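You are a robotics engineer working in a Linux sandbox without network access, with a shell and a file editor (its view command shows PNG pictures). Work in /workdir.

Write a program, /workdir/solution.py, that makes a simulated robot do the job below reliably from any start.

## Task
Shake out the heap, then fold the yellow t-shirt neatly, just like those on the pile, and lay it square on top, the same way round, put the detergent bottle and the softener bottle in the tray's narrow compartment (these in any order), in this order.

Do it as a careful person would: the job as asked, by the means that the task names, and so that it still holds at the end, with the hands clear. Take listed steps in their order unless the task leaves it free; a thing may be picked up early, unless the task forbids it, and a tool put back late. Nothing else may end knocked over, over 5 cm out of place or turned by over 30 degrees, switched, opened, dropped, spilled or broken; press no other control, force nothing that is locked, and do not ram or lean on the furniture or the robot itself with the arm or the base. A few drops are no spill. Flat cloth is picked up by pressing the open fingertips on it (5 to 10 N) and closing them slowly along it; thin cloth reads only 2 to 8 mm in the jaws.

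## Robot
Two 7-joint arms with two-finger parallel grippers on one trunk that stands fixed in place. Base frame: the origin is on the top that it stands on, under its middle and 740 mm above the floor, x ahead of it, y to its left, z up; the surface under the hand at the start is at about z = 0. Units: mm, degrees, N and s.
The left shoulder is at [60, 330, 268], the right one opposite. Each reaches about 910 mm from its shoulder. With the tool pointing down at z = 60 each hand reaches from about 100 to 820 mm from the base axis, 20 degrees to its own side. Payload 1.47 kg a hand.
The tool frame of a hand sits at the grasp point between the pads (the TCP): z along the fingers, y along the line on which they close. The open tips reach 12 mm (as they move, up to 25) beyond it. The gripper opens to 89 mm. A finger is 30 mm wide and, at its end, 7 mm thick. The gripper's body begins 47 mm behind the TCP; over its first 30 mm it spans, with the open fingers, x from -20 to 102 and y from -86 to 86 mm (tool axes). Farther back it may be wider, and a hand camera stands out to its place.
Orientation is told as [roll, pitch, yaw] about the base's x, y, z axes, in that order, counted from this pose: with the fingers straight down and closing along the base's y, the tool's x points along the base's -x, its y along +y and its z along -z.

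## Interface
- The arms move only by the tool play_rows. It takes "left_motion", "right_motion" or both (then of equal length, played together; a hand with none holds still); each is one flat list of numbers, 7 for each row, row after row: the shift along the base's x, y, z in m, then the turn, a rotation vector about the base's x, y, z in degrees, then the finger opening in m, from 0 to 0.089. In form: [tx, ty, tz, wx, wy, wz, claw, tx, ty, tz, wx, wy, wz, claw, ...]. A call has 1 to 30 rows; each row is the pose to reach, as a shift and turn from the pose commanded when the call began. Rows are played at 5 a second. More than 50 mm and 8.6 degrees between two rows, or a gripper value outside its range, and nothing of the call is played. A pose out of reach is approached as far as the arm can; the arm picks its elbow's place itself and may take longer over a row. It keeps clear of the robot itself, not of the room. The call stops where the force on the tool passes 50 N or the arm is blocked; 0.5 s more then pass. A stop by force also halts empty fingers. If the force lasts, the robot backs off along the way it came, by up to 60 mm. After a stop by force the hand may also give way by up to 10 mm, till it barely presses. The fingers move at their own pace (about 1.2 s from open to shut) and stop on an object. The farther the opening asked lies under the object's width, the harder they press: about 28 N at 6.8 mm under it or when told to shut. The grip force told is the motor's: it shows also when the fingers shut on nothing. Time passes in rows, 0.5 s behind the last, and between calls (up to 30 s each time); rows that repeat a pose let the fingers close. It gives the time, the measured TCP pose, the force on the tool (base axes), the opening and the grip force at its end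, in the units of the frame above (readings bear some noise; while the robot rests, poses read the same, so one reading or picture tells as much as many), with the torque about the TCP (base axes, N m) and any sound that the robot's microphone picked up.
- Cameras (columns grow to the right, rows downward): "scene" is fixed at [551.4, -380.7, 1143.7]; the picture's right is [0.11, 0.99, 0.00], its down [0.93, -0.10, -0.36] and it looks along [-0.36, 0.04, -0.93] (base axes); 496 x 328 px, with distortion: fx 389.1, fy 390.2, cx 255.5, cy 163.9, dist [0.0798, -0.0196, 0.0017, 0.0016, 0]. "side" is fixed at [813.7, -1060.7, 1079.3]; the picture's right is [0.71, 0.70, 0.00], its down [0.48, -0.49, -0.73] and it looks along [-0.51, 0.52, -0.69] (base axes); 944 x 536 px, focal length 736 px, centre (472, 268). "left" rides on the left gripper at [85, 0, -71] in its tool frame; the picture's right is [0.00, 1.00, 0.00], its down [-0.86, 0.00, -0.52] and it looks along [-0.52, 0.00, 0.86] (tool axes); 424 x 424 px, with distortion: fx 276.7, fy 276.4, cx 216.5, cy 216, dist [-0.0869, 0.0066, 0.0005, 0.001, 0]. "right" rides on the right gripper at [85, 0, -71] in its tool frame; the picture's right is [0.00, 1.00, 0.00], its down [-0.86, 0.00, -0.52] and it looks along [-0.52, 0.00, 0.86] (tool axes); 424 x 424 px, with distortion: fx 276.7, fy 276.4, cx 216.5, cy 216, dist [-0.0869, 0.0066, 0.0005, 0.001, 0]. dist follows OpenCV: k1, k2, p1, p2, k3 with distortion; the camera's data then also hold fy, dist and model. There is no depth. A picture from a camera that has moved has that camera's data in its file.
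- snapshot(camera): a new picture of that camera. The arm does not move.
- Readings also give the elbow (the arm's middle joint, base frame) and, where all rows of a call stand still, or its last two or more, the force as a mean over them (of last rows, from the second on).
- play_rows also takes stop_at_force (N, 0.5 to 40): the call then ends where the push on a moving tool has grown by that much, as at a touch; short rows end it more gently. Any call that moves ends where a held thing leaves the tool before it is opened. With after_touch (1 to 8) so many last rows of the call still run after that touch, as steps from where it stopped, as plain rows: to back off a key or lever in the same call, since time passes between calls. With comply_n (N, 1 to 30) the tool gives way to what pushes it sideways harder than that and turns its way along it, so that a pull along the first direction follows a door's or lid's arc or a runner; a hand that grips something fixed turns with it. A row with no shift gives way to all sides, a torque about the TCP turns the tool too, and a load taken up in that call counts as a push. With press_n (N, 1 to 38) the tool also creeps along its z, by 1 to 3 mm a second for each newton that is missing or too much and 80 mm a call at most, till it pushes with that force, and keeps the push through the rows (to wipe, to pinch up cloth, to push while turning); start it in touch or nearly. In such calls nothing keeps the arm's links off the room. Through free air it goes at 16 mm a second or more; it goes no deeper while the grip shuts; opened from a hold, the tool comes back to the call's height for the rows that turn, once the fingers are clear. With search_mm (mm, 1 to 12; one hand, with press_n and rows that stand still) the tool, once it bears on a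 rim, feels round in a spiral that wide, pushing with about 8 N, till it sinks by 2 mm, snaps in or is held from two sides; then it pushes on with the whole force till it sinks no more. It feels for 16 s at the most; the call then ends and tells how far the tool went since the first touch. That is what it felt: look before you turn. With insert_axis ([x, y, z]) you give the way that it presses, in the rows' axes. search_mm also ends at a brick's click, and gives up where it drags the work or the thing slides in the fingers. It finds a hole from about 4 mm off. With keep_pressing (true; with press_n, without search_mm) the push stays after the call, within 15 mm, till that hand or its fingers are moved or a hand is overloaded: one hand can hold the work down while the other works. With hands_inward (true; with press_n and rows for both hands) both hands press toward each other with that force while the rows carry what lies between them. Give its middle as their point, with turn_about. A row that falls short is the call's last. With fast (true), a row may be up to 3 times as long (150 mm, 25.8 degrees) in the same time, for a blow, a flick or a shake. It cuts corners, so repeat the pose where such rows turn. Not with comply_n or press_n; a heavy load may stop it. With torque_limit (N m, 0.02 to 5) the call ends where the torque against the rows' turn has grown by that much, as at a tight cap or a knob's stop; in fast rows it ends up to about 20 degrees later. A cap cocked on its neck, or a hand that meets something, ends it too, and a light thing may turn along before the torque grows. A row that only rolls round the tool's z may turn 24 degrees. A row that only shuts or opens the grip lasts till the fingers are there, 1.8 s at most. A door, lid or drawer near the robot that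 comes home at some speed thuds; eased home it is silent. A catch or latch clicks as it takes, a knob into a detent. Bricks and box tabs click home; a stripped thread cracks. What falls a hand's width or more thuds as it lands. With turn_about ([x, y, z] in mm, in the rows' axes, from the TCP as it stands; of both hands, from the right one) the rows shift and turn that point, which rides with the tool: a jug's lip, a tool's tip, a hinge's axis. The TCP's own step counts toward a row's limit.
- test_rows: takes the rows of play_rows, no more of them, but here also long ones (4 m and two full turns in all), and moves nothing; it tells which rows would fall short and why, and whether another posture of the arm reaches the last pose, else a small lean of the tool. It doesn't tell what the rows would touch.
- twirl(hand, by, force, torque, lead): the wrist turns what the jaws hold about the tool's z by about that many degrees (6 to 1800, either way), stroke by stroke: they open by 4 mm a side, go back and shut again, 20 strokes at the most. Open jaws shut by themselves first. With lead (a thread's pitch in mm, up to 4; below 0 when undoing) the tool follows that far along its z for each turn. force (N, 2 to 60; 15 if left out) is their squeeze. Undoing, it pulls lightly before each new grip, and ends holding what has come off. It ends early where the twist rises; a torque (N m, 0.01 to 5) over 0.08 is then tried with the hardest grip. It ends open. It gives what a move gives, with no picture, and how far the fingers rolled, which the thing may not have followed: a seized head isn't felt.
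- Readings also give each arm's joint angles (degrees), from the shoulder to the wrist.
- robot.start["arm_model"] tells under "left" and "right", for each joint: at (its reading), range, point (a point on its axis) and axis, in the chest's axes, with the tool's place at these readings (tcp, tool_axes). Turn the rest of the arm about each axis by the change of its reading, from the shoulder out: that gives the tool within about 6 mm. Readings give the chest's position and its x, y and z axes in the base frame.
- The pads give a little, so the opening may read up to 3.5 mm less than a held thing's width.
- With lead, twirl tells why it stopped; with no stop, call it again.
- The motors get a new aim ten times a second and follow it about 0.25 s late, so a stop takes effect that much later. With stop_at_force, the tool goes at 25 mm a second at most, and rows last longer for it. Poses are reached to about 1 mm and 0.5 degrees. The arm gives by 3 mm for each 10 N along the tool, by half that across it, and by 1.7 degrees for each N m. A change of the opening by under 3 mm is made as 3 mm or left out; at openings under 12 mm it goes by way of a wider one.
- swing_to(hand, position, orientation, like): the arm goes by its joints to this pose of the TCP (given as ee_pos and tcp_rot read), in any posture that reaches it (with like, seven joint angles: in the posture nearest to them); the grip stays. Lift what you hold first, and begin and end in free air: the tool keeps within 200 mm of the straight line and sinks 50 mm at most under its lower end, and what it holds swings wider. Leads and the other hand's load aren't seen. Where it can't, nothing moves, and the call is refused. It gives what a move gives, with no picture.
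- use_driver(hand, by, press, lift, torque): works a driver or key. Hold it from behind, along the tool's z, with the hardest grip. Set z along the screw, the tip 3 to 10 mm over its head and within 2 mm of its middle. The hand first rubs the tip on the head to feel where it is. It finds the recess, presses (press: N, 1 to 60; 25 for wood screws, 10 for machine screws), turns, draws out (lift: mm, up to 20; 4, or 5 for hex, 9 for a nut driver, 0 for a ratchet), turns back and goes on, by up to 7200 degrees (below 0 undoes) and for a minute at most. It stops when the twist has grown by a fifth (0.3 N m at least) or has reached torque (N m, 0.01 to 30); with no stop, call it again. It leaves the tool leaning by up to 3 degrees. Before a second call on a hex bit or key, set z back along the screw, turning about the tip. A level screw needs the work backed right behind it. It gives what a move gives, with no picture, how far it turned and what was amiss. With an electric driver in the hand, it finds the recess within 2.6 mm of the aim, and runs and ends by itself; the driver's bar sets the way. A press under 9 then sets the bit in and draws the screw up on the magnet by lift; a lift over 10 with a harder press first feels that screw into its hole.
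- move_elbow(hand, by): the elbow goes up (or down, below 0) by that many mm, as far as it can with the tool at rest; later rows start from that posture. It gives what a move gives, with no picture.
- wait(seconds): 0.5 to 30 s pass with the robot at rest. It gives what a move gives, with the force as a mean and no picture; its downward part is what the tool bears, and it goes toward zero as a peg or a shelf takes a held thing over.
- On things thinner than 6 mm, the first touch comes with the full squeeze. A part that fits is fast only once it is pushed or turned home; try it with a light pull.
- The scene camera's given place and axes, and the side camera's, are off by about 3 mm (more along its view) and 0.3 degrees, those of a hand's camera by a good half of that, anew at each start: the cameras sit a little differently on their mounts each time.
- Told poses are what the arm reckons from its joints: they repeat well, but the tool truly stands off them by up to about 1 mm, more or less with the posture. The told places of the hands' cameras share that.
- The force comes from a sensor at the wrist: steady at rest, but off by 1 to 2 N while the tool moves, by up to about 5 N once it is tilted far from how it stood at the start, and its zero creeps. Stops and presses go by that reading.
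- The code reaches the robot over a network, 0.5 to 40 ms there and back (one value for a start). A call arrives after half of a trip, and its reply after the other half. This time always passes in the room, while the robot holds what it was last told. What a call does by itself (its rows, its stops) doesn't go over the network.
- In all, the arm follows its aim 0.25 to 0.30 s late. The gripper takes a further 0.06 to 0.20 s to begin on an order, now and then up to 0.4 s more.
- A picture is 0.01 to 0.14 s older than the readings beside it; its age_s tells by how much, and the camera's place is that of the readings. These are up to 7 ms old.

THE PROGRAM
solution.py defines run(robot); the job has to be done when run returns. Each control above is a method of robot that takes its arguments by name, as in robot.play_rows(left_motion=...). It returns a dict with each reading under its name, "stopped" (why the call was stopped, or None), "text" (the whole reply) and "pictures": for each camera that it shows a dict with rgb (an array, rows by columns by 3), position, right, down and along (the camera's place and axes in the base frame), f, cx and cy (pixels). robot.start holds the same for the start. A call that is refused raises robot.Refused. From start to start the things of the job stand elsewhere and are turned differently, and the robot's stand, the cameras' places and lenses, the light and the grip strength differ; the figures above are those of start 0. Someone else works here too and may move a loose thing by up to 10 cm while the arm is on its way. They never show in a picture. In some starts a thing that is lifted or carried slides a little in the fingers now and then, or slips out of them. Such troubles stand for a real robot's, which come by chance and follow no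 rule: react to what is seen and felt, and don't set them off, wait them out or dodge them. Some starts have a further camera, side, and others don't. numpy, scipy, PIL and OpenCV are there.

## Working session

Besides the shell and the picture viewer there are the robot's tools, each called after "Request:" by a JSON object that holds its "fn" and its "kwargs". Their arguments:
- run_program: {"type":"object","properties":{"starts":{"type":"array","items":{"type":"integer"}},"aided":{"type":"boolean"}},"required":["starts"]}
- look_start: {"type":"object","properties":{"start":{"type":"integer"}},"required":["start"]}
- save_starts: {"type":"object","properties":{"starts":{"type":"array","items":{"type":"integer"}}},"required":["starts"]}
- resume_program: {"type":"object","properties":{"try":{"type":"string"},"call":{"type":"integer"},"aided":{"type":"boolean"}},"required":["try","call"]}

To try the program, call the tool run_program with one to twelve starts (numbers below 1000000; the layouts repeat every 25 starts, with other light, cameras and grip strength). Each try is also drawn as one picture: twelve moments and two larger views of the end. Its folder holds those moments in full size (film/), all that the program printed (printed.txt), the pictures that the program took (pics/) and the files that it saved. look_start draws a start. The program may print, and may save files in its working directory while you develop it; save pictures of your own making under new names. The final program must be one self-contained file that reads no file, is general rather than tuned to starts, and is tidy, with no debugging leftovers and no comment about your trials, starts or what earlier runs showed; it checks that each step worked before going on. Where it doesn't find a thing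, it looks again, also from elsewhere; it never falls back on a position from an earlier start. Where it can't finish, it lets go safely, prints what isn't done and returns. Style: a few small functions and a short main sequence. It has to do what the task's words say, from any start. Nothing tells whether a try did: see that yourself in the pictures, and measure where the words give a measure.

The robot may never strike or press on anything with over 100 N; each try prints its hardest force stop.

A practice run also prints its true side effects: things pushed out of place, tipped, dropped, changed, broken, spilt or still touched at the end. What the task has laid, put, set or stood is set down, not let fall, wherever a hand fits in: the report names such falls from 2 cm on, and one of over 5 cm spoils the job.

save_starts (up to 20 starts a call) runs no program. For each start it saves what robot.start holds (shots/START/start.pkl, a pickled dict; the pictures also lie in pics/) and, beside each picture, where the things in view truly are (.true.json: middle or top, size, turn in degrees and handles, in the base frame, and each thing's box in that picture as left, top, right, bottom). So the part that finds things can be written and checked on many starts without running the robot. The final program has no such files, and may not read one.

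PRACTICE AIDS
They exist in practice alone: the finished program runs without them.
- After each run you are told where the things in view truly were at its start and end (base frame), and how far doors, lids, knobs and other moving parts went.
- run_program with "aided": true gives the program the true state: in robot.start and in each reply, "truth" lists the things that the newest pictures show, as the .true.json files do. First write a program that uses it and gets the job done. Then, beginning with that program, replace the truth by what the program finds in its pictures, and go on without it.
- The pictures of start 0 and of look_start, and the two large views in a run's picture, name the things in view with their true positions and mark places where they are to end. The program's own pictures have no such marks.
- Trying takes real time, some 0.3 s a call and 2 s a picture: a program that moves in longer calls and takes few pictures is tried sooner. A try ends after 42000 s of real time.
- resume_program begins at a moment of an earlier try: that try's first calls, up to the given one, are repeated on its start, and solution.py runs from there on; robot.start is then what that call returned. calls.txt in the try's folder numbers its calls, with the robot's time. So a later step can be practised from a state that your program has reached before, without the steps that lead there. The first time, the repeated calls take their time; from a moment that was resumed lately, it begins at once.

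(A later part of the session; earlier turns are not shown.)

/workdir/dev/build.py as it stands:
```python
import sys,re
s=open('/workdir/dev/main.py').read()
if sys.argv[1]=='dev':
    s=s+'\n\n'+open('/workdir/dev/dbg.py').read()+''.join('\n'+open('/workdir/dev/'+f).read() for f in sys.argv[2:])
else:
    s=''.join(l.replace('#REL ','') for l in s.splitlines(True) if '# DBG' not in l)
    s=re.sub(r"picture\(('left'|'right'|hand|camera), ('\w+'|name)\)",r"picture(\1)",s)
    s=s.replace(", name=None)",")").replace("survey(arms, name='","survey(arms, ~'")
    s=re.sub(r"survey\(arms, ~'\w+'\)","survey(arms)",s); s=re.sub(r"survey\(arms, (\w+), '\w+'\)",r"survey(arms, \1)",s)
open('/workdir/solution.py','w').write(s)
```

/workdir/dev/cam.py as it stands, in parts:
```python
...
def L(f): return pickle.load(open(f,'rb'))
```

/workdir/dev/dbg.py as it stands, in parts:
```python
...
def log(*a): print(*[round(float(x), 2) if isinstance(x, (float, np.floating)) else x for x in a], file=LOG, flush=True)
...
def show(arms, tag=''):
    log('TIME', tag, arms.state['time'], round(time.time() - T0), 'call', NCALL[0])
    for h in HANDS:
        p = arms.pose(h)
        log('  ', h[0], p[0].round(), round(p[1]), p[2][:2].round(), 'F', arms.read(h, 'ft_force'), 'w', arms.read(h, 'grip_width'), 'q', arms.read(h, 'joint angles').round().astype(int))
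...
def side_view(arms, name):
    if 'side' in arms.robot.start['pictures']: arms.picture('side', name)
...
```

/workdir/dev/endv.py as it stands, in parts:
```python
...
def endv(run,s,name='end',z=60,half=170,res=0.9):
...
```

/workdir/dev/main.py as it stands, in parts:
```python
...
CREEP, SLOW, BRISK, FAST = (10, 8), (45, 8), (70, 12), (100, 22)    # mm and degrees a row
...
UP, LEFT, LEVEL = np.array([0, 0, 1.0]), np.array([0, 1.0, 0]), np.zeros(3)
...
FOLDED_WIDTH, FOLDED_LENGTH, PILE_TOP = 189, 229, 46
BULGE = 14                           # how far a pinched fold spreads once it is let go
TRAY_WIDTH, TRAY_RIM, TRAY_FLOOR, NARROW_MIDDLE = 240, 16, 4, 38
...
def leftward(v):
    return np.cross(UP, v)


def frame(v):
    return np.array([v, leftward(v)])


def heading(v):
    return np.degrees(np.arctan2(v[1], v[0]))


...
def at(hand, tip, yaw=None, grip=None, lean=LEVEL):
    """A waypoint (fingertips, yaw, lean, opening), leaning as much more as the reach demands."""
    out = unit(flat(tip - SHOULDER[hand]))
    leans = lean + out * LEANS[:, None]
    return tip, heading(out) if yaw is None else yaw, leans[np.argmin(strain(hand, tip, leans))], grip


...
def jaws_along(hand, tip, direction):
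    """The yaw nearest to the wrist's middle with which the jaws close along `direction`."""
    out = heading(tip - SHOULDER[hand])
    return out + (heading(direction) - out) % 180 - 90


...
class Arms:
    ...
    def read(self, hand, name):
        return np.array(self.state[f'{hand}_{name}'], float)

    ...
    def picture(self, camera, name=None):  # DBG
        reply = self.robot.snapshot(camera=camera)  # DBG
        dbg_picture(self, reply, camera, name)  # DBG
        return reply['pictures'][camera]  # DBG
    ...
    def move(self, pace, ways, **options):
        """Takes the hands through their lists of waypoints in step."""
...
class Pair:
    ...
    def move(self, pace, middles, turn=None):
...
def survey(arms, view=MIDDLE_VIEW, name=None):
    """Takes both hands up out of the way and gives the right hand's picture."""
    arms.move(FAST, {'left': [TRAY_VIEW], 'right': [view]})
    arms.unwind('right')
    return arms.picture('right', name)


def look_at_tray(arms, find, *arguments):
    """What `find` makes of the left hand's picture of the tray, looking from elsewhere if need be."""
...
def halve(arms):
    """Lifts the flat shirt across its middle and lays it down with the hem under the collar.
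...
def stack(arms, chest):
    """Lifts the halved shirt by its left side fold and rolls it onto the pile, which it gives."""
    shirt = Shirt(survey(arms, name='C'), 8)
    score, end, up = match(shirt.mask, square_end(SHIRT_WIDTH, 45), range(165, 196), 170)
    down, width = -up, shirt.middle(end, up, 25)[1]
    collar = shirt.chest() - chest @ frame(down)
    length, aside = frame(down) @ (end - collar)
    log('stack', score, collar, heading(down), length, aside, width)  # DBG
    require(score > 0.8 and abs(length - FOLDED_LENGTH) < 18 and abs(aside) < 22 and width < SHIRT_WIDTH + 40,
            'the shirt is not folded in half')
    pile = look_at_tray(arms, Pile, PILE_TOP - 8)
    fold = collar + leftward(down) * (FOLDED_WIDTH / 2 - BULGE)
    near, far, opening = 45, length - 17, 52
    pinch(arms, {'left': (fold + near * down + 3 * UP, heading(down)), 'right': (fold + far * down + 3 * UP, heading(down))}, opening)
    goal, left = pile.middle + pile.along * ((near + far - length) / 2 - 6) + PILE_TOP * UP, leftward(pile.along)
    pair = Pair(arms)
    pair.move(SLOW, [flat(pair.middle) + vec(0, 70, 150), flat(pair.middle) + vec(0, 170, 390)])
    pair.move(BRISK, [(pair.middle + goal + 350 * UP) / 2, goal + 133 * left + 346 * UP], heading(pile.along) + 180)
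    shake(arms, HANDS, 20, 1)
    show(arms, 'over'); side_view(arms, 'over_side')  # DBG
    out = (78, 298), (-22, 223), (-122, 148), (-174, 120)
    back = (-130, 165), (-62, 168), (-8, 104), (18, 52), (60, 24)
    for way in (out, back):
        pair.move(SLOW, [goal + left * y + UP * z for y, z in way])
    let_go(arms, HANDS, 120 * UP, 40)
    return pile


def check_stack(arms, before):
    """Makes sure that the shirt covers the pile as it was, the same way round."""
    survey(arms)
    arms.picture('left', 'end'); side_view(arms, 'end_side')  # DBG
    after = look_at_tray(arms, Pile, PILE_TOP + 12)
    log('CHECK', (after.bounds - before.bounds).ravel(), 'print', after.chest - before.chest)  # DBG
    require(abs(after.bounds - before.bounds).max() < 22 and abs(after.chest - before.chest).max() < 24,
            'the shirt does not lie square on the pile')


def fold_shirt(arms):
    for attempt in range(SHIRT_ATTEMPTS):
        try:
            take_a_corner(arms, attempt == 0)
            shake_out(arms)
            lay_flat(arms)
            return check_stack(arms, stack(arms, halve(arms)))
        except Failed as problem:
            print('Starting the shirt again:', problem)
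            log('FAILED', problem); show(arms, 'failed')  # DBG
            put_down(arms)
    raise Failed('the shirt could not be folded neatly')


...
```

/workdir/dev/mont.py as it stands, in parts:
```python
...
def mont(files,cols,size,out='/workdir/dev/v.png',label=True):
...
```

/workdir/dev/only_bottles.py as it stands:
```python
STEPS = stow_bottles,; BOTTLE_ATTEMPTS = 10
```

View /workdir/dev/v.png

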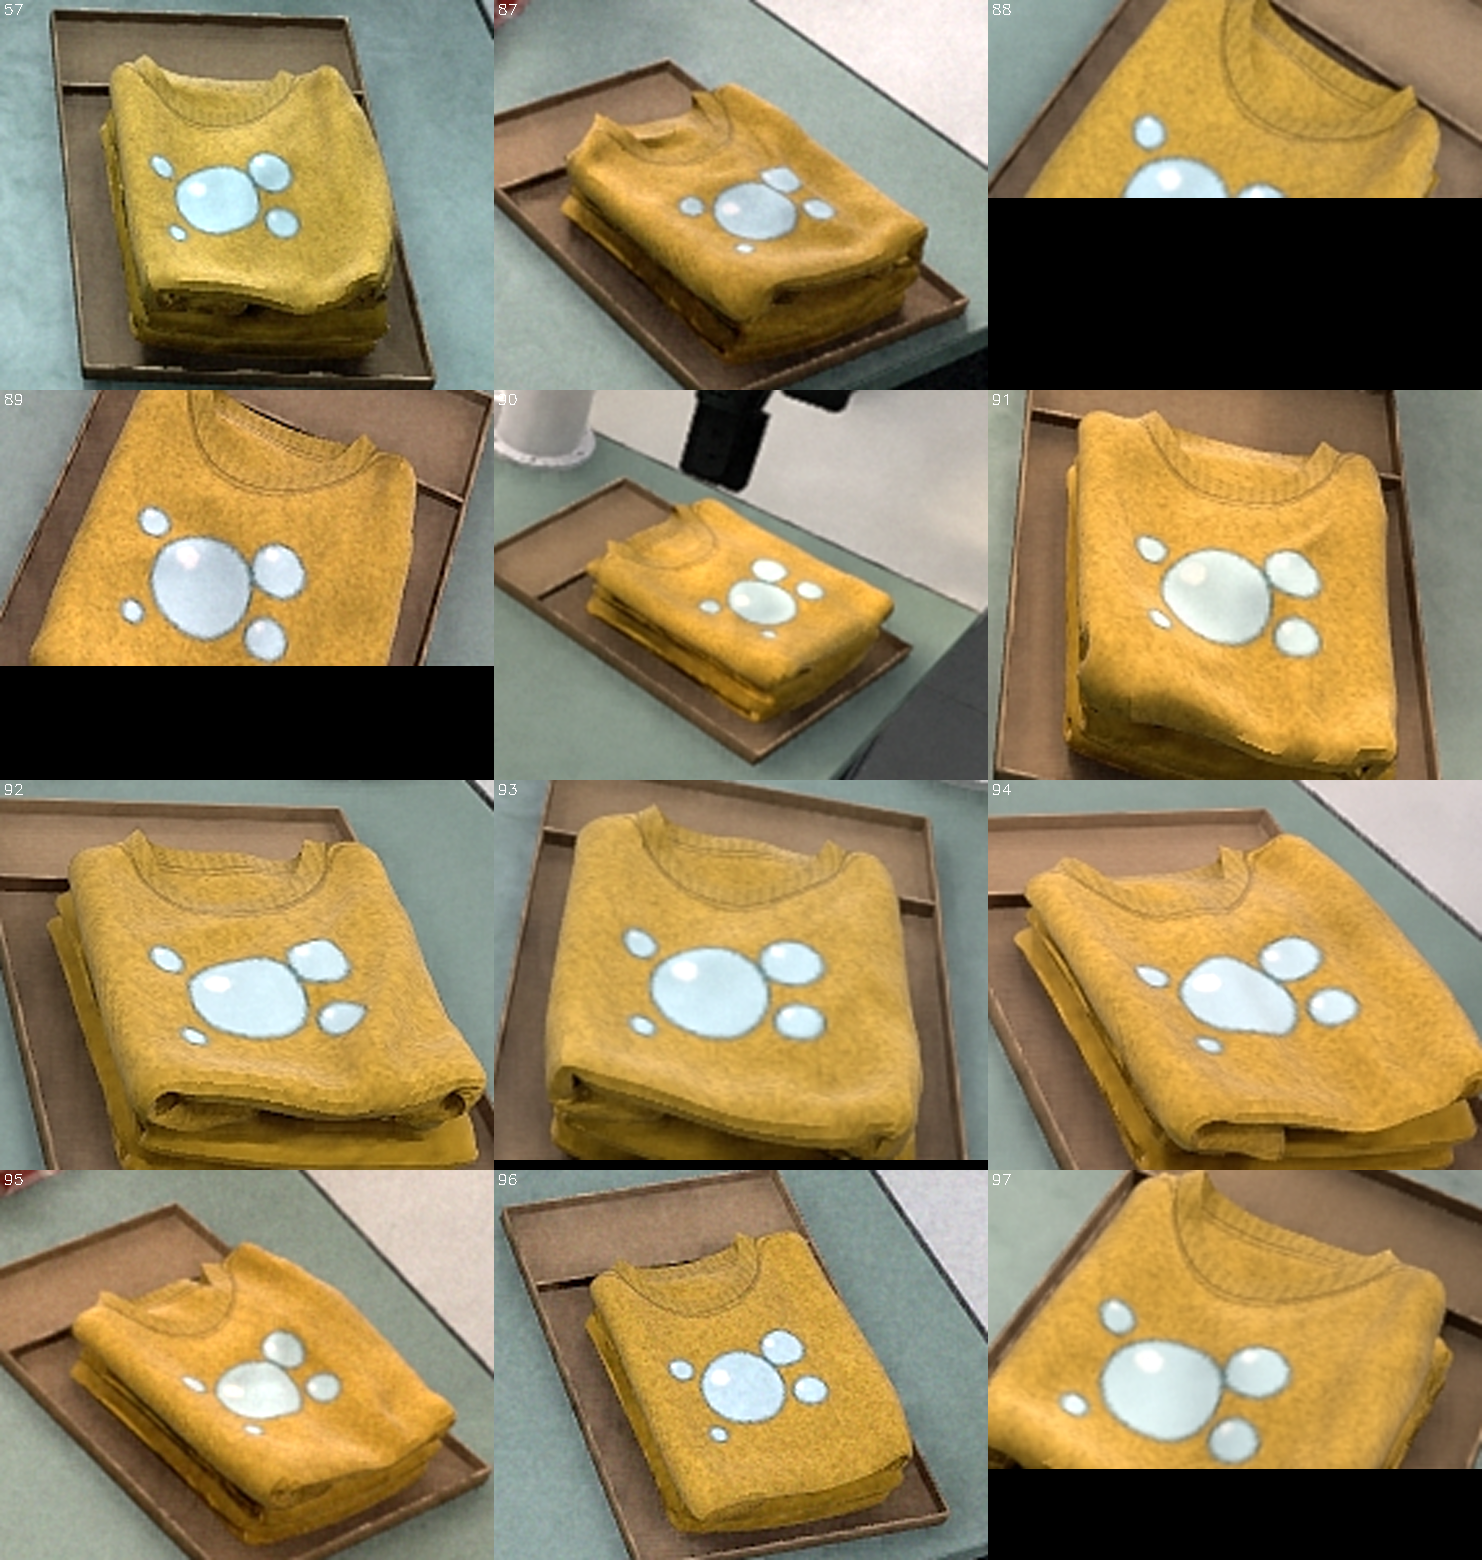

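```bash
cd /workdir/dev; grep -E "^PIC" ../runs/013_start88/log.txt | head -12 | tr '\n' ';'; sed -n 60,66p ../runs/013_start88/calls.txt | cut -c1-150; cat > pat.py <<'EOF'
def exp(arms):
    arms.grip.update(left=float(arms.read('left','grip_width')), right=float(arms.read('right','grip_width')))
    survey(arms)
    pile = look_at_tray(arms, Pile, PILE_TOP + 12); log('bounds', pile.bounds.ravel(), pile.chest)
    side_view(arms, 'end_side')
    left = leftward(pile.along)
    for rnd, (force, inset) in enumerate(((8, 22), (20, 14))):
        for side in (1, -1):
            spots = [pile.middle + pile.along * a + left * side * (FOLDED_WIDTH / 2 - inset) for a in (-85, -30, 30, 90)]
            yaw = jaws_along('left', spots[0], left)
            arms.move(FAST, {'left': [at('left', spots[0] + 130 * UP, yaw, 14)]})
            for p in spots:
                arms.move(SLOW, {'left': [at('left', p + 105 * UP, yaw), at('left', p + 75 * UP, yaw)]})
                arms.move(CREEP, {'left': [at('left', p + 42 * UP, yaw)]}, stop_at_force=force); show(arms, 'pat')
                arms.move(SLOW, {'left': [at('left', p + 105 * UP, yaw)]})
        survey(arms)
        arms.picture('left', 'end'); side_view(arms, 'end_side')
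        after = look_at_tray(arms, Pile, PILE_TOP + 12); log('bounds', after.bounds.ravel(), after.chest)
STEPS = exp,
EOF
python3 build.py dev pat.py
```

```text
PIC find call 2;PIC find2 call 4;PIC heap call 6;PIC drag call 14;PIC A call 25;PIC hem_side call 32;PIC B call 37;PIC hang_side call 43;PIC C call 48;PIC tray call 49;PIC over_side call 56;PIC end call 63;60 128.5 s play_rows
61 130.5 s play_rows
62 130.6 s snapshot
63 130.6 s snapshot
64 130.6 s snapshot
65 130.7 s snapshot
66 133.2 s play_rows
```

Request:
{"fn": "resume_program", "kwargs": {"try": "013_start88", "call": 61, "aided": true}}

```text
start 88: the program ran to its end; ended at 214 s after 67 calls; force stops 0; side effects: none; picture: runs/014_start88/film.png
truly, at the start (base frame, mm): yellow t-shirt middle [64.0, -555.0, 32.0], its own corners (two of the hem, then the upper outer ends) [[143.0, -554.0, 1.0], [70.0, -559.0, 1.0], [19.0, -454.0, 1.0], [115.0, -635.0, 1.0]], the middle of its top edge [-19.0, -528.0, 5.0], 21% lying open; detergent bottle middle [519.0, -629.0, 64.0], turned 78.0 degrees; tray's narrow compartment top [292.0, 148.0, 4.0], turned 90.0 degrees; softener bottle middle [437.0, -654.0, 64.0], turned 102.0 degrees; folded yellow t-shirt middle [463.0, 150.0, 35.0], turned 91.0 degrees; folded yellow t-shirt middle [456.0, 149.0, 14.0], turned 90.0 degrees; brown offer tray middle [420.0, 148.0, 8.0], turned 90.0 degrees
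truly, at the end (base frame, mm): yellow t-shirt middle [478.0, 157.0, 56.0], its own corners (two of the hem, then the upper outer ends) [[384.0, 130.0, 47.0], [433.0, 181.0, 54.0], [464.0, 154.0, 56.0], [447.0, 210.0, 47.0]], the middle of its top edge [358.0, 152.0, 47.0], 30% lying open; detergent bottle middle [519.0, -629.0, 64.0], turned 78.0 degrees; tray's narrow compartment top [293.0, 148.0, 4.0], turned 90.0 degrees; softener bottle middle [437.0, -654.0, 64.0], turned 102.0 degrees; folded yellow t-shirt middle [466.0, 150.0, 35.0], turned 90.0 degrees; folded yellow t-shirt middle [458.0, 149.0, 14.0], turned 89.0 degrees; brown offer tray middle [421.0, 148.0, 8.0], turned 90.0 degrees
```

```bash
cd /workdir/dev; grep -E "^(TRUTH (end|tray)|bounds|MOVED|   l)" ../runs/014_start88/log.txt | cut -c1-170; python3 - <<'EOF'
from cam import *
from mont import mont
from endv import endv
ims=[endv('014','88',n,res=340/420) for n in ('tray','end','end2')]
for n in ('end_side','end_side2','end_side3'):
    p,tr=L(f'/workdir/runs/014_start88/{n}.pkl'); ims.append(p['rgb'][-300:,400:820,::-1].copy())
mont(ims,3,420)
EOF
```

```text
   l [415. 155. 365.] 0 [14.  1.] F [0.6 0.4 0.1] w 88.9 q [ 35 -26  -3 119 -10  76  34]
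TRUTH tray [[381, 129, 47], [431, 179, 56], [462, 153, 56], [444, 209, 47], [357, 154, 47]] {'top_z': 92.0, 'lies_open': 0.29}
bounds [ 60. -88. 288. 100.] [195.6  -7.5]
   l [382. 225.  52.] 0 [ 0. -0.] F [0.  0.5 3. ] w 13.3 q [ 34  -9 -17 155  -4  34  21]
   l [382. 225.  52.] 0 [ 0. -0.] F [0.  0.5 3. ] w 13.3 q [ 34  -9 -17 155  -4  34  21]
   l [436. 225.  56.] 0 [-0.  0.] F [-0.3  0.7  3.4] w 13.3 q [ 32   0 -17 144   0  36  16]
   l [436. 225.  56.] 0 [-0.  0.] F [-0.3  0.7  3.4] w 13.3 q [ 32   0 -17 144   0  36  16]
   l [496. 225.  57.] 0 [ 0. -0.] F [-0.2  0.4  3.5] w 13.3 q [ 30  10 -16 132   5  38  10]
   l [496. 225.  57.] 0 [ 0. -0.] F [-0.2  0.4  3.5] w 13.3 q [ 30  10 -16 132   5  38  10]
   l [557. 225.  56.] 0 [ 0. -0.] F [-0.9  0.2  3.4] w 13.3 q [ 26  19 -15 119   8  42   6]
   l [557. 225.  56.] 0 [ 0. -0.] F [-0.9  0.2  3.4] w 13.3 q [ 26  19 -15 119   8  42   6]
   l [381.  80.  54.] 0 [ 0. -0.] F [-0.7  0.6  3.4] w 13.7 q [ 41   3  -3 141   0  36  38]
   l [381.  80.  54.] 0 [ 0. -0.] F [-0.7  0.6  3.4] w 13.7 q [ 41   3  -3 141   0  36  38]
   l [435.  80.  55.] 0 [0. 0.] F [-0.1  0.6  3.1] w 13.7 q [ 38  10  -4 132   0  38  33]
   l [435.  80.  55.] 0 [0. 0.] F [-0.1  0.6  3.1] w 13.7 q [ 38  10  -4 132   0  38  33]
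   l [496.  80.  55.] 0 [-0.  0.] F [-0.1  0.6  3.5] w 13.3 q [ 34  18  -4 120   2  42  28]
   l [496.  80.  55.] 0 [-0.  0.] F [-0.1  0.6  3.5] w 13.3 q [ 34  18  -4 120   2  42  28]
   l [556.  81.  56.] 0 [ 0. -0.] F [0.3 0.  3. ] w 13.7 q [ 31  26  -5 107   3  46  25]
   l [556.  81.  56.] 0 [ 0. -0.] F [0.3 0.  3. ] w 13.7 q [ 31  26  -5 107   3  46  25]
TRUTH end [[382, 129, 47], [430, 180, 54], [462, 153, 56], [445, 209, 47], [356, 150, 47]] {'top_z': 78.0, 'lies_open': 0.29}
TRUTH tray [[382, 129, 47], [430, 180, 54], [462, 153, 56], [445, 209, 47], [356, 150, 47]] {'top_z': 78.0, 'lies_open': 0.29}
bounds [ 58. -92. 286. 106.] [192.9  -7.7]
   l [382. 233.  51.] 0 [ 0. -1.] F [-1.   0.9  4.4] w 13.7 q [ 31 -10 -15 156  -4  33  19]
   l [382. 233.  51.] 0 [ 0. -1.] F [-1.   0.9  4.4] w 13.7 q [ 31 -10 -15 156  -4  33  19]
   l [437. 231.  55.] -1 [ 1. -1.] F [-0.5  0.1  5.7] w 14.0 q [ 30   0 -15 146   0  34  14]
   l [437. 231.  55.] -1 [ 1. -1.] F [-0.5  0.1  5.7] w 14.0 q [ 30   0 -15 146   0  34  14]
   l [497. 233.  54.] 0 [ 0. -1.] F [-1.   0.7  5.8] w 13.7 q [ 27  10 -14 133   5  38   9]
   l [497. 233.  54.] 0 [ 0. -1.] F [-1.   0.7  5.8] w 13.7 q [ 27  10 -14 133   5  38   9]
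   l [558. 231.  52.] 0 [ 0. -1.] F [-4.9 -1.7 18.5] w 14.8 q [ 24  19 -13 119   7  42   6]
   l [382.  71.  53.] 0 [-0.  0.] F [-0.5  1.   4.4] w 14.0 q [ 39   4   0 140   0  36  39]
   l [382.  71.  53.] 0 [-0.  0.] F [-0.5  1.   4.4] w 14.0 q [ 39   4   0 140   0  36  39]
   l [436.  71.  54.] 0 [0. 0.] F [-0.1  0.6  4.4] w 14.0 q [ 36  11  -2 131   0  38  35]
   l [436.  71.  54.] 0 [0. 0.] F [-0.1  0.6  4.4] w 14.0 q [ 36  11  -2 131   0  38  35]
   l [496.  72.  55.] 0 [0. 0.] F [-0.6  0.3  3.8] w 14.0 q [ 33  19  -2 119   0  42  30]
   l [496.  72.  55.] 0 [0. 0.] F [-0.6  0.3  3.8] w 14.0 q [ 33  19  -2 119   0  42  30]
   l [558.  71.  53.] 0 [ 0. -0.] F [-4.7  2.3 17.9] w 14.0 q [ 30  28  -2 106   2  47  26]
TRUTH end [[384, 130, 47], [433, 181, 54], [464, 154, 56], [447, 210, 47], [358, 152, 47]] {'top_z': 75.0, 'lies_open': 0.3}
TRUTH tray [[384, 130, 47], [433, 181, 54], [464, 154, 56], [447, 210, 47], [358, 152, 47]] {'top_z': 75.0, 'lies_open': 0.3}
bounds [ 58.  -88.  287.2 106. ] [193.4  -4.6]
   l [414. 156. 364.] 0 [14.  1.] F [0.4 0.3 0.2] w 88.9 q [ 31 -26   1 119  -8  75  33]Traceback (most recent call last):
  File "<stdin>", line 6, in <module>
  File "/workdir/dev/cam.py", line 33, in L
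    def L(f): return pickle.load(open(f,'rb'))
                                 ~~~~^^^^^^^^
FileNotFoundError: [Errno 2] No such file or directory: '/workdir/runs/014_start88/end_side.pkl'
```

View /workdir/dev/v.png

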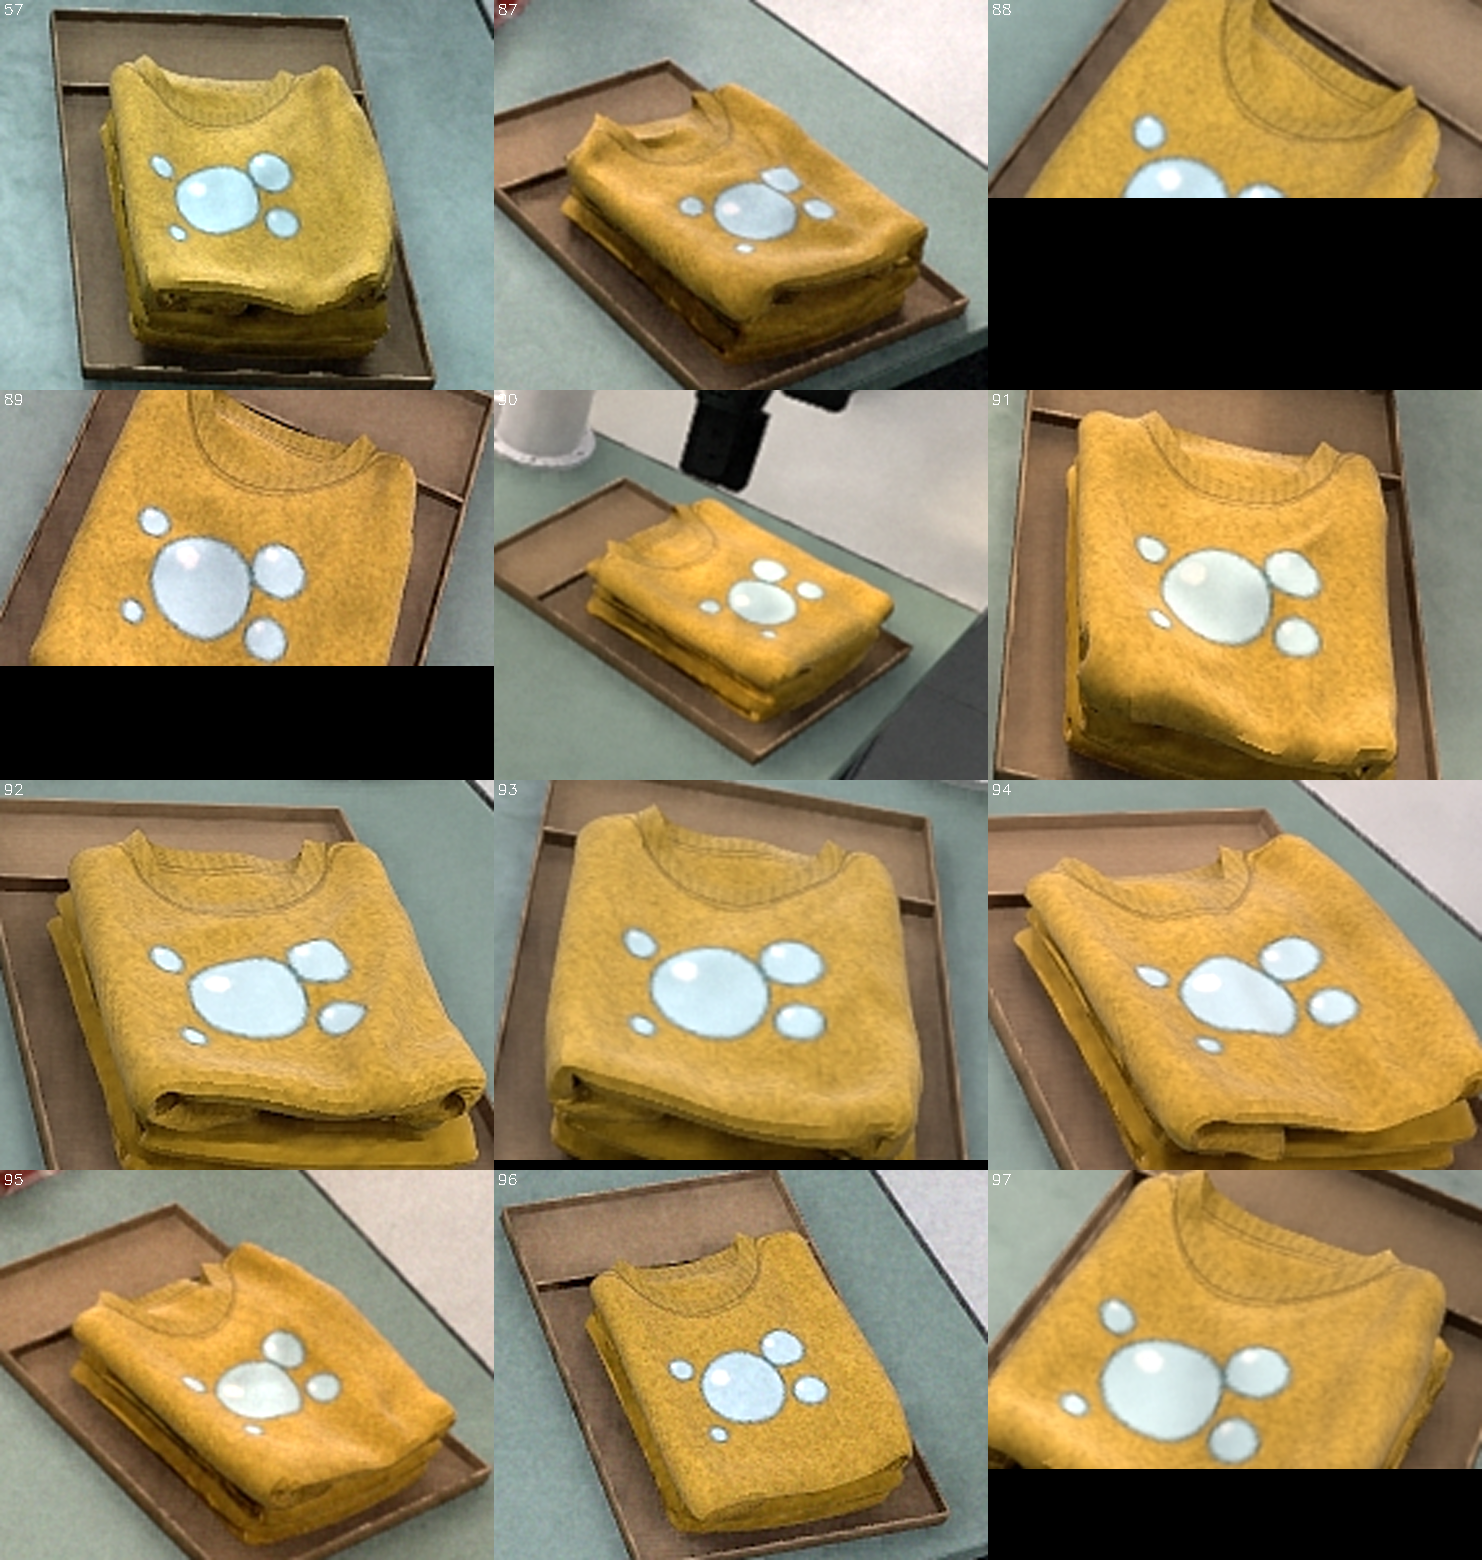

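```bash
cd /workdir/dev; grep -E "^TIME" ../runs/014_start88/log.txt | awk '{printf "%s/%s ",$3,$4}'; python3 - <<'EOF'
from cam import *
from mont import mont
from endv import endv
ims=[endv('014','88',n,res=340/420) for n in ('tray','end','end2')]
mont(ims,3,420)
EOF
for r in 013_start88 013_start90; do grep -E "^TIME" ../runs/$r/log.txt | awk '{printf "%s:%s/%s ",$2,$(NF-3),$(NF-2)}'; echo; done
```

```text
133.2/1576 137.9/1637 137.9/1637 141.9/1746 141.9/1746 146.0/1826 146.0/1826 150.1/1908 150.1/1908 156.8/1964 156.8/1964 160.9/2029 160.9/2029 165.1/2104 165.1/2104 169.2/2190 169.2/2190 177.4/2295 177.4/2295 181.8/2372 181.8/2372 186.2/2453 186.2/2453 190.3/2530 195.8/2601 195.8/2601 200.1/2664 200.1/2664 204.5/2743 204.5/2743 208.6/2812 213.8/2844 pinched:17.4/293 pinched:41.3/928 pinched:66.9/1471 hem:72.7/1613 laid:76.1/1710 pinched:92.1/2075 pinched:113.2/2880 over:119.7/3101 gripped:143.8/3362 stop:156.8/3412 down:156.8/3412 gripped:172.5/3455 stop:190.0/3511 down:190.0/3511 unwound:199.0/3530 final:199.0/3532 
pinched:17.6/288 pinched:37.4/850 pinched:61.3/1353 hem:68.7/1518 laid:73.0/1618 unwound:82.4/1703 pinched:93.4/1952 pinched:112.4/2455 over:118.0/2670 gripped:144.1/3136 stop:157.8/3180 down:157.8/3180 gripped:174.6/3213 stop:191.4/3258 down:191.4/3258 final:197.9/3274 
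```

View /workdir/dev/v.png

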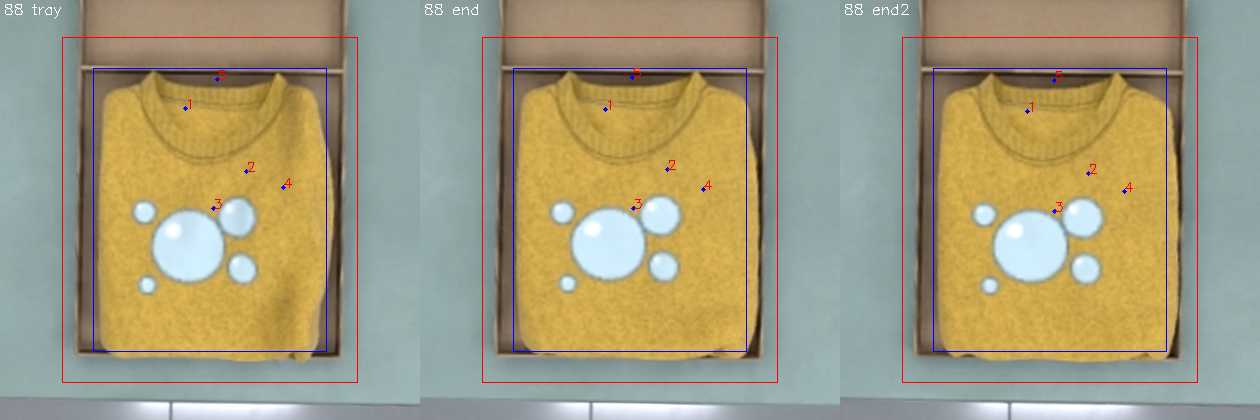

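```bash
cd /workdir/dev; cp main.py main_013.py; python3 - <<'EOF'
s=open('main.py').read()
def rep(a,b):
    global s
    assert s.count(a)==1,(a,s.count(a)); s=s.replace(a,b)
rep("BULGE = 14                           # how far a pinched fold spreads once it is let go","BULGE = 19                           # how far a pinched fold spreads once it lies flat")
rep("goal + 133 * left + 346 * UP","goal + 139 * left + 341 * UP")
rep("out = (78, 298), (-22, 223), (-122, 148), (-174, 120)","out = (84, 293), (-16, 218), (-116, 143), (-168, 115)")
rep("back = (-130, 165), (-62, 168), (-8, 104), (18, 52), (60, 24)","back = (-125, 161), (-60, 164), (-8, 102), (16, 51), (57, 24)")
rep('''    """Makes sure that the shirt covers the pile as it was, the same way round."""''','''    """Makes sure that the shirt covers the pile as it was, the same way round; gives the new pile."""''')
rep('''            'the shirt does not lie square on the pile')
''','''            'the shirt does not lie square on the pile')
    return after


def pat_down(arms, pile):
    """Pats the three folds of the top shirt flat with the left hand's fingertips."""
    inside, clear = FOLDED_WIDTH / 2 - 24, PILE_TOP + 60
    side = [(along, inside) for along in (-85, -30, 30, 88)]
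    for spot in side + [(90, 0)] + [(along, -across) for along, across in reversed(side)]:
        point = pile.middle + spot @ frame(pile.along)
        arms.move(BRISK, {'left': [at('left', point + z * UP, heading(pile.along), 14) for z in (clear, clear - 30)]})
        arms.move(CREEP, {'left': [at('left', point + (PILE_TOP - 4) * UP, heading(pile.along))]}, stop_at_force=7)
        arms.move(SLOW, {'left': [at('left', point + clear * UP, heading(pile.along))]})
''')
rep('''            return check_stack(arms, stack(arms, halve(arms)))
''','''            pile = stack(arms, halve(arms))
            pat_down(arms, check_stack(arms, pile))
            check_stack(arms, pile)
            return
''')
open('main.py','w').write(s)
EOF
cat fake3.py | head -80; python3 build.py dev; python3 fake3.py 0 1 3 15 16 17 19 20 | grep -v "^call.*\(stack\|let_go\)" | tail -40
```

```text
"""Kinematics-only stand-in: row limits, reach, elbow, arm-arm clearance."""
import sys, os, pickle, json, numpy as np, cv2
sys.path.insert(0,'/workdir/dev')
import kin, cam
from scipy.spatial.transform import Rotation as Rot
class Refused(Exception): pass
def spheres(h,q,w):
    p,R,P,A=kin.fk(h,q); S=[]
    def seg(a,b,r,tag,n=5):
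        for t in np.linspace(0,1,n): S.append((*(a+(b-a)*t),r,tag))
    sh=np.r_[kin.BASE[h],268]; j6=p-247*R[:,2]
    seg(sh*[1,1,0],sh*[1,1,.6],50,0); seg(sh,sh,72,1,1); seg(sh,P[3],55,2,6)
    a5=A[4]*np.sign(A[4]@(j6-P[3])); w5=P[4]+a5*((j6-P[4])@a5)
    seg(P[3],w5-a5*250,55,3,3); seg(w5-a5*250,w5,46,4,7); seg(w5,j6,52,5,3); seg(j6,p-130*R[:,2],42,6,4)
    for y in (-22,22): seg(p+R@[0,y,-130],p+R@[0,y,-85],34,7,2)
    for y in (-1,1): seg(p+R@[0,y*(32+w*.35),-65],p+R@[0,y*(w/2+2),12],16,8,4)
    seg(p+R@[92,0,-83],p+R@[50,0,-100],27,9,3)
    return np.array(S)
class Fake:
    Refused=Refused
    def __init__(s,k):
        s.start=cam.start(k); s.start['truth']=list(cam.things(k).values()); s.t=0; s.n=0
        s.q={h:np.array(s.start[h+'_joint angles']) for h in ('left','right')}
        s.w={h:89. for h in s.q}; s.pose={h:kin.fk(h,s.q[h])[:2] for h in s.q}
    def read(s):
        d={'time':round(s.t,1),'stopped':None,'text':'time','pictures':{}}
        for h in s.q:
            p,R=s.pose[h]
            d.update({h+'_ee_pos':p.round(1).tolist(),h+'_tcp_rot':Rot.from_matrix(R@kin.R0.T).as_euler('xyz',degrees=True).round(1).tolist(),h+'_ft_force':[0,(2 if h=='right' else -2),0],h+'_grip_width':(46.5 if s.w[h]==40 else max(s.w[h],5)),h+'_finger_force':0,h+'_joint angles':s.q[h].round(1).tolist()})
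        return d
    def snapshot(s,camera):
        s.n+=1; d=s.read(); d['pictures']={camera:s.start['pictures'][camera]}; d['truth']=s.start['truth']; return d
    def swing_to(s,**kw): print('swing',kw); return s.read()
    def wait(s,seconds): s.t+=seconds; return s.read()
    def play_rows(s,left_motion=None,right_motion=None,fast=False,**kw):
        s.n+=1; k=3 if fast else 1; M={h:np.array(m).reshape(-1,7) for h,m in (('left',left_motion),('right',right_motion)) if m is not None}
        P0=dict(s.pose); msg={}; n=len(next(iter(M.values()))); assert n<=30 and all(len(m)==n for m in M.values()); worst=12
        for i in range(n):
            for h,m in M.items():
                r=m[i]; p=P0[h][0]+r[:3]*1000; R=Rot.from_rotvec(r[3:6],degrees=True).as_matrix()@P0[h][1]; pp,RR=s.pose[h]
                a=np.degrees(Rot.from_matrix(R@RR.T).magnitude())
                if np.linalg.norm(p-pp)>50*k or a>8.6*k: msg[h,'row']=(i,np.linalg.norm(p-pp),a)
                s.q[h],e,ea,P=kin.ik(h,p,R,s.q[h],it=10); s.pose[h]=(p,R); s.w[h]=r[6]*1000
                if e>4 or ea>2: msg[h,'short']=(i,p.round(),round(e),round(ea),s.q[h].round())
                if P[3][0]<-48 and P[3][0]<msg.get((h,'elbow'),(0,0,[0]))[2][0]: msg[h,'elbow']=(i,p.round(),P[3].round(),s.q[h].round())
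                if abs(s.q[h][6])>165 or s.q[h][3]>176 or abs(s.q[h][4])>120: msg[h,'limit']=(i,p.round(),s.q[h].round())
            a,b=[spheres(h,s.q[h],s.w[h]) for h in s.q]
            D=np.linalg.norm(a[:,None,:3]-b[None,:,:3],axis=2)-a[:,None,3]-b[None,:,3]; u,v=np.unravel_index(D.argmin(),D.shape)
            if D.min()<worst+13: 
                if 'near' not in msg or D.min()<msg['near'][1]: msg['near']=(i,round(D.min()),'parts',a[u,4],b[v,4],s.pose['left'][0].round(),s.pose['right'][0].round())
        f=sys._getframe(1); tr=[]
        while f and f.f_code.co_name!='run': tr.append(f'{f.f_code.co_name}:{f.f_lineno}'); f=f.f_back
        for a,b in msg.items(): print('call',s.n,[t for t in tr if t.split(':')[0] not in('play','move','call','play_rows')][:2],a,*b)
        s.t+=n*.2+.5+(4 if 'press_n' in kw else 0)
        return s.read()

if __name__=='__main__':
    os.makedirs('/tmp/f',exist_ok=True); os.chdir('/tmp/f'); np.set_printoptions(suppress=True,linewidth=200)
    g={}; exec(open('/workdir/solution.py').read(),g)
    old=g["Arms"].picture
    def picture(s,c,name=None):
        p=old(s,c,name); R='/workdir/runs/'
        if name=='heap': return cam.L(R+f'00{6 if k<12 else 7}_start{k}/heap.pkl')[0]
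        if name=='find': return cam.L(R+f'00{6 if k<12 else 7}_start{k}/heap.pkl')[0]
        if name in('drag','A','B','C','end'): return cam.L(R+f'011_start{(52,59)[k%2]}/{name}.pkl')[0]
        if name=='tray': return cam.L(R+f'010_start{25+k%12}/pile.pkl')[0]
        return p
    g['Arms'].picture=picture; g['SHIRT_ATTEMPTS']=1
    g['find_standing']=lambda p,n,r=0: g['flat'](cam.things(k)[n]['centre'])
    for k in map(int,sys.argv[1:]):
        f=Fake(k); print('start',k); g['run'](f); print('  time',round(f.t),'calls',f.n)
        t=open('log.txt').read()
        if 'Traceback' in t: print(t[t.index('Traceback'):][:2500]); break
start 0
call 28 ['shake:493', 'lay_flat:615'] ('right', 'elbow') 0 [ 264. -368.  480.] [ -56. -312.  542.] [ -9. -33.  -1. 103.  -0. 121.  80.]
  time 165 calls 128
start 1
call 28 ['shake:493', 'lay_flat:615'] ('right', 'elbow') 2 [ 264. -368.  480.] [ -55. -312.  542.] [ -9. -33.  -1. 102.  -0. 121.  80.]
  time 166 calls 128
start 3
call 28 ['shake:493', 'lay_flat:615'] ('right', 'elbow') 2 [ 264. -368.  480.] [ -55. -312.  542.] [ -9. -33.  -1. 102.  -0. 121.  80.]
  time 163 calls 128
start 15
call 28 ['shake:493', 'lay_flat:615'] ('right', 'elbow') 2 [ 264. -368.  480.] [ -55. -312.  542.] [ -9. -33.  -1. 102.  -0. 121.  80.]
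  time 165 calls 128
start 16
call 28 ['shake:493', 'lay_flat:615'] ('right', 'elbow') 2 [ 264. -368.  480.] [ -55. -311.  542.] [ -9. -33.  -1. 102.  -0. 121.  80.]
  time 163 calls 128
start 17
call 28 ['shake:493', 'lay_flat:615'] ('right', 'elbow') 2 [ 264. -368.  480.] [ -55. -311.  542.] [ -9. -33.  -1. 102.  -0. 121.  80.]
  time 164 calls 128
start 19
call 28 ['shake:493', 'lay_flat:615'] ('right', 'elbow') 2 [ 264. -368.  480.] [ -55. -311.  542.] [ -9. -33.  -1. 102.  -0. 121.  80.]
  time 164 calls 128
start 20
call 28 ['shake:493', 'lay_flat:615'] ('right', 'elbow') 0 [ 264. -368.  480.] [ -56. -312.  542.] [ -9. -33.  -1. 103.  -0. 121.  80.]
  time 164 calls 128
```

```bash
cd /workdir/dev; for f in ../runs/01[1-3]_start*/log.txt; do awk -v f=$f '/^MOVED/ && !g {print f, $0} /gripped/ {g=1}' $f; done | cut -c1-150; grep -h "MOVED brown" ../runs/01[1-3]_start*/log.txt | head
```

```text
../runs/011_start50/log.txt MOVED brown offer tray [325. 125.   8.] [327. 132.   8.] 0
MOVED brown offer tray [325. 125.   8.] [327. 132.   8.] 0
```

```bash
cd /workdir/dev; python3 build.py dev only_bottles.py
```

```text
(no output)
```

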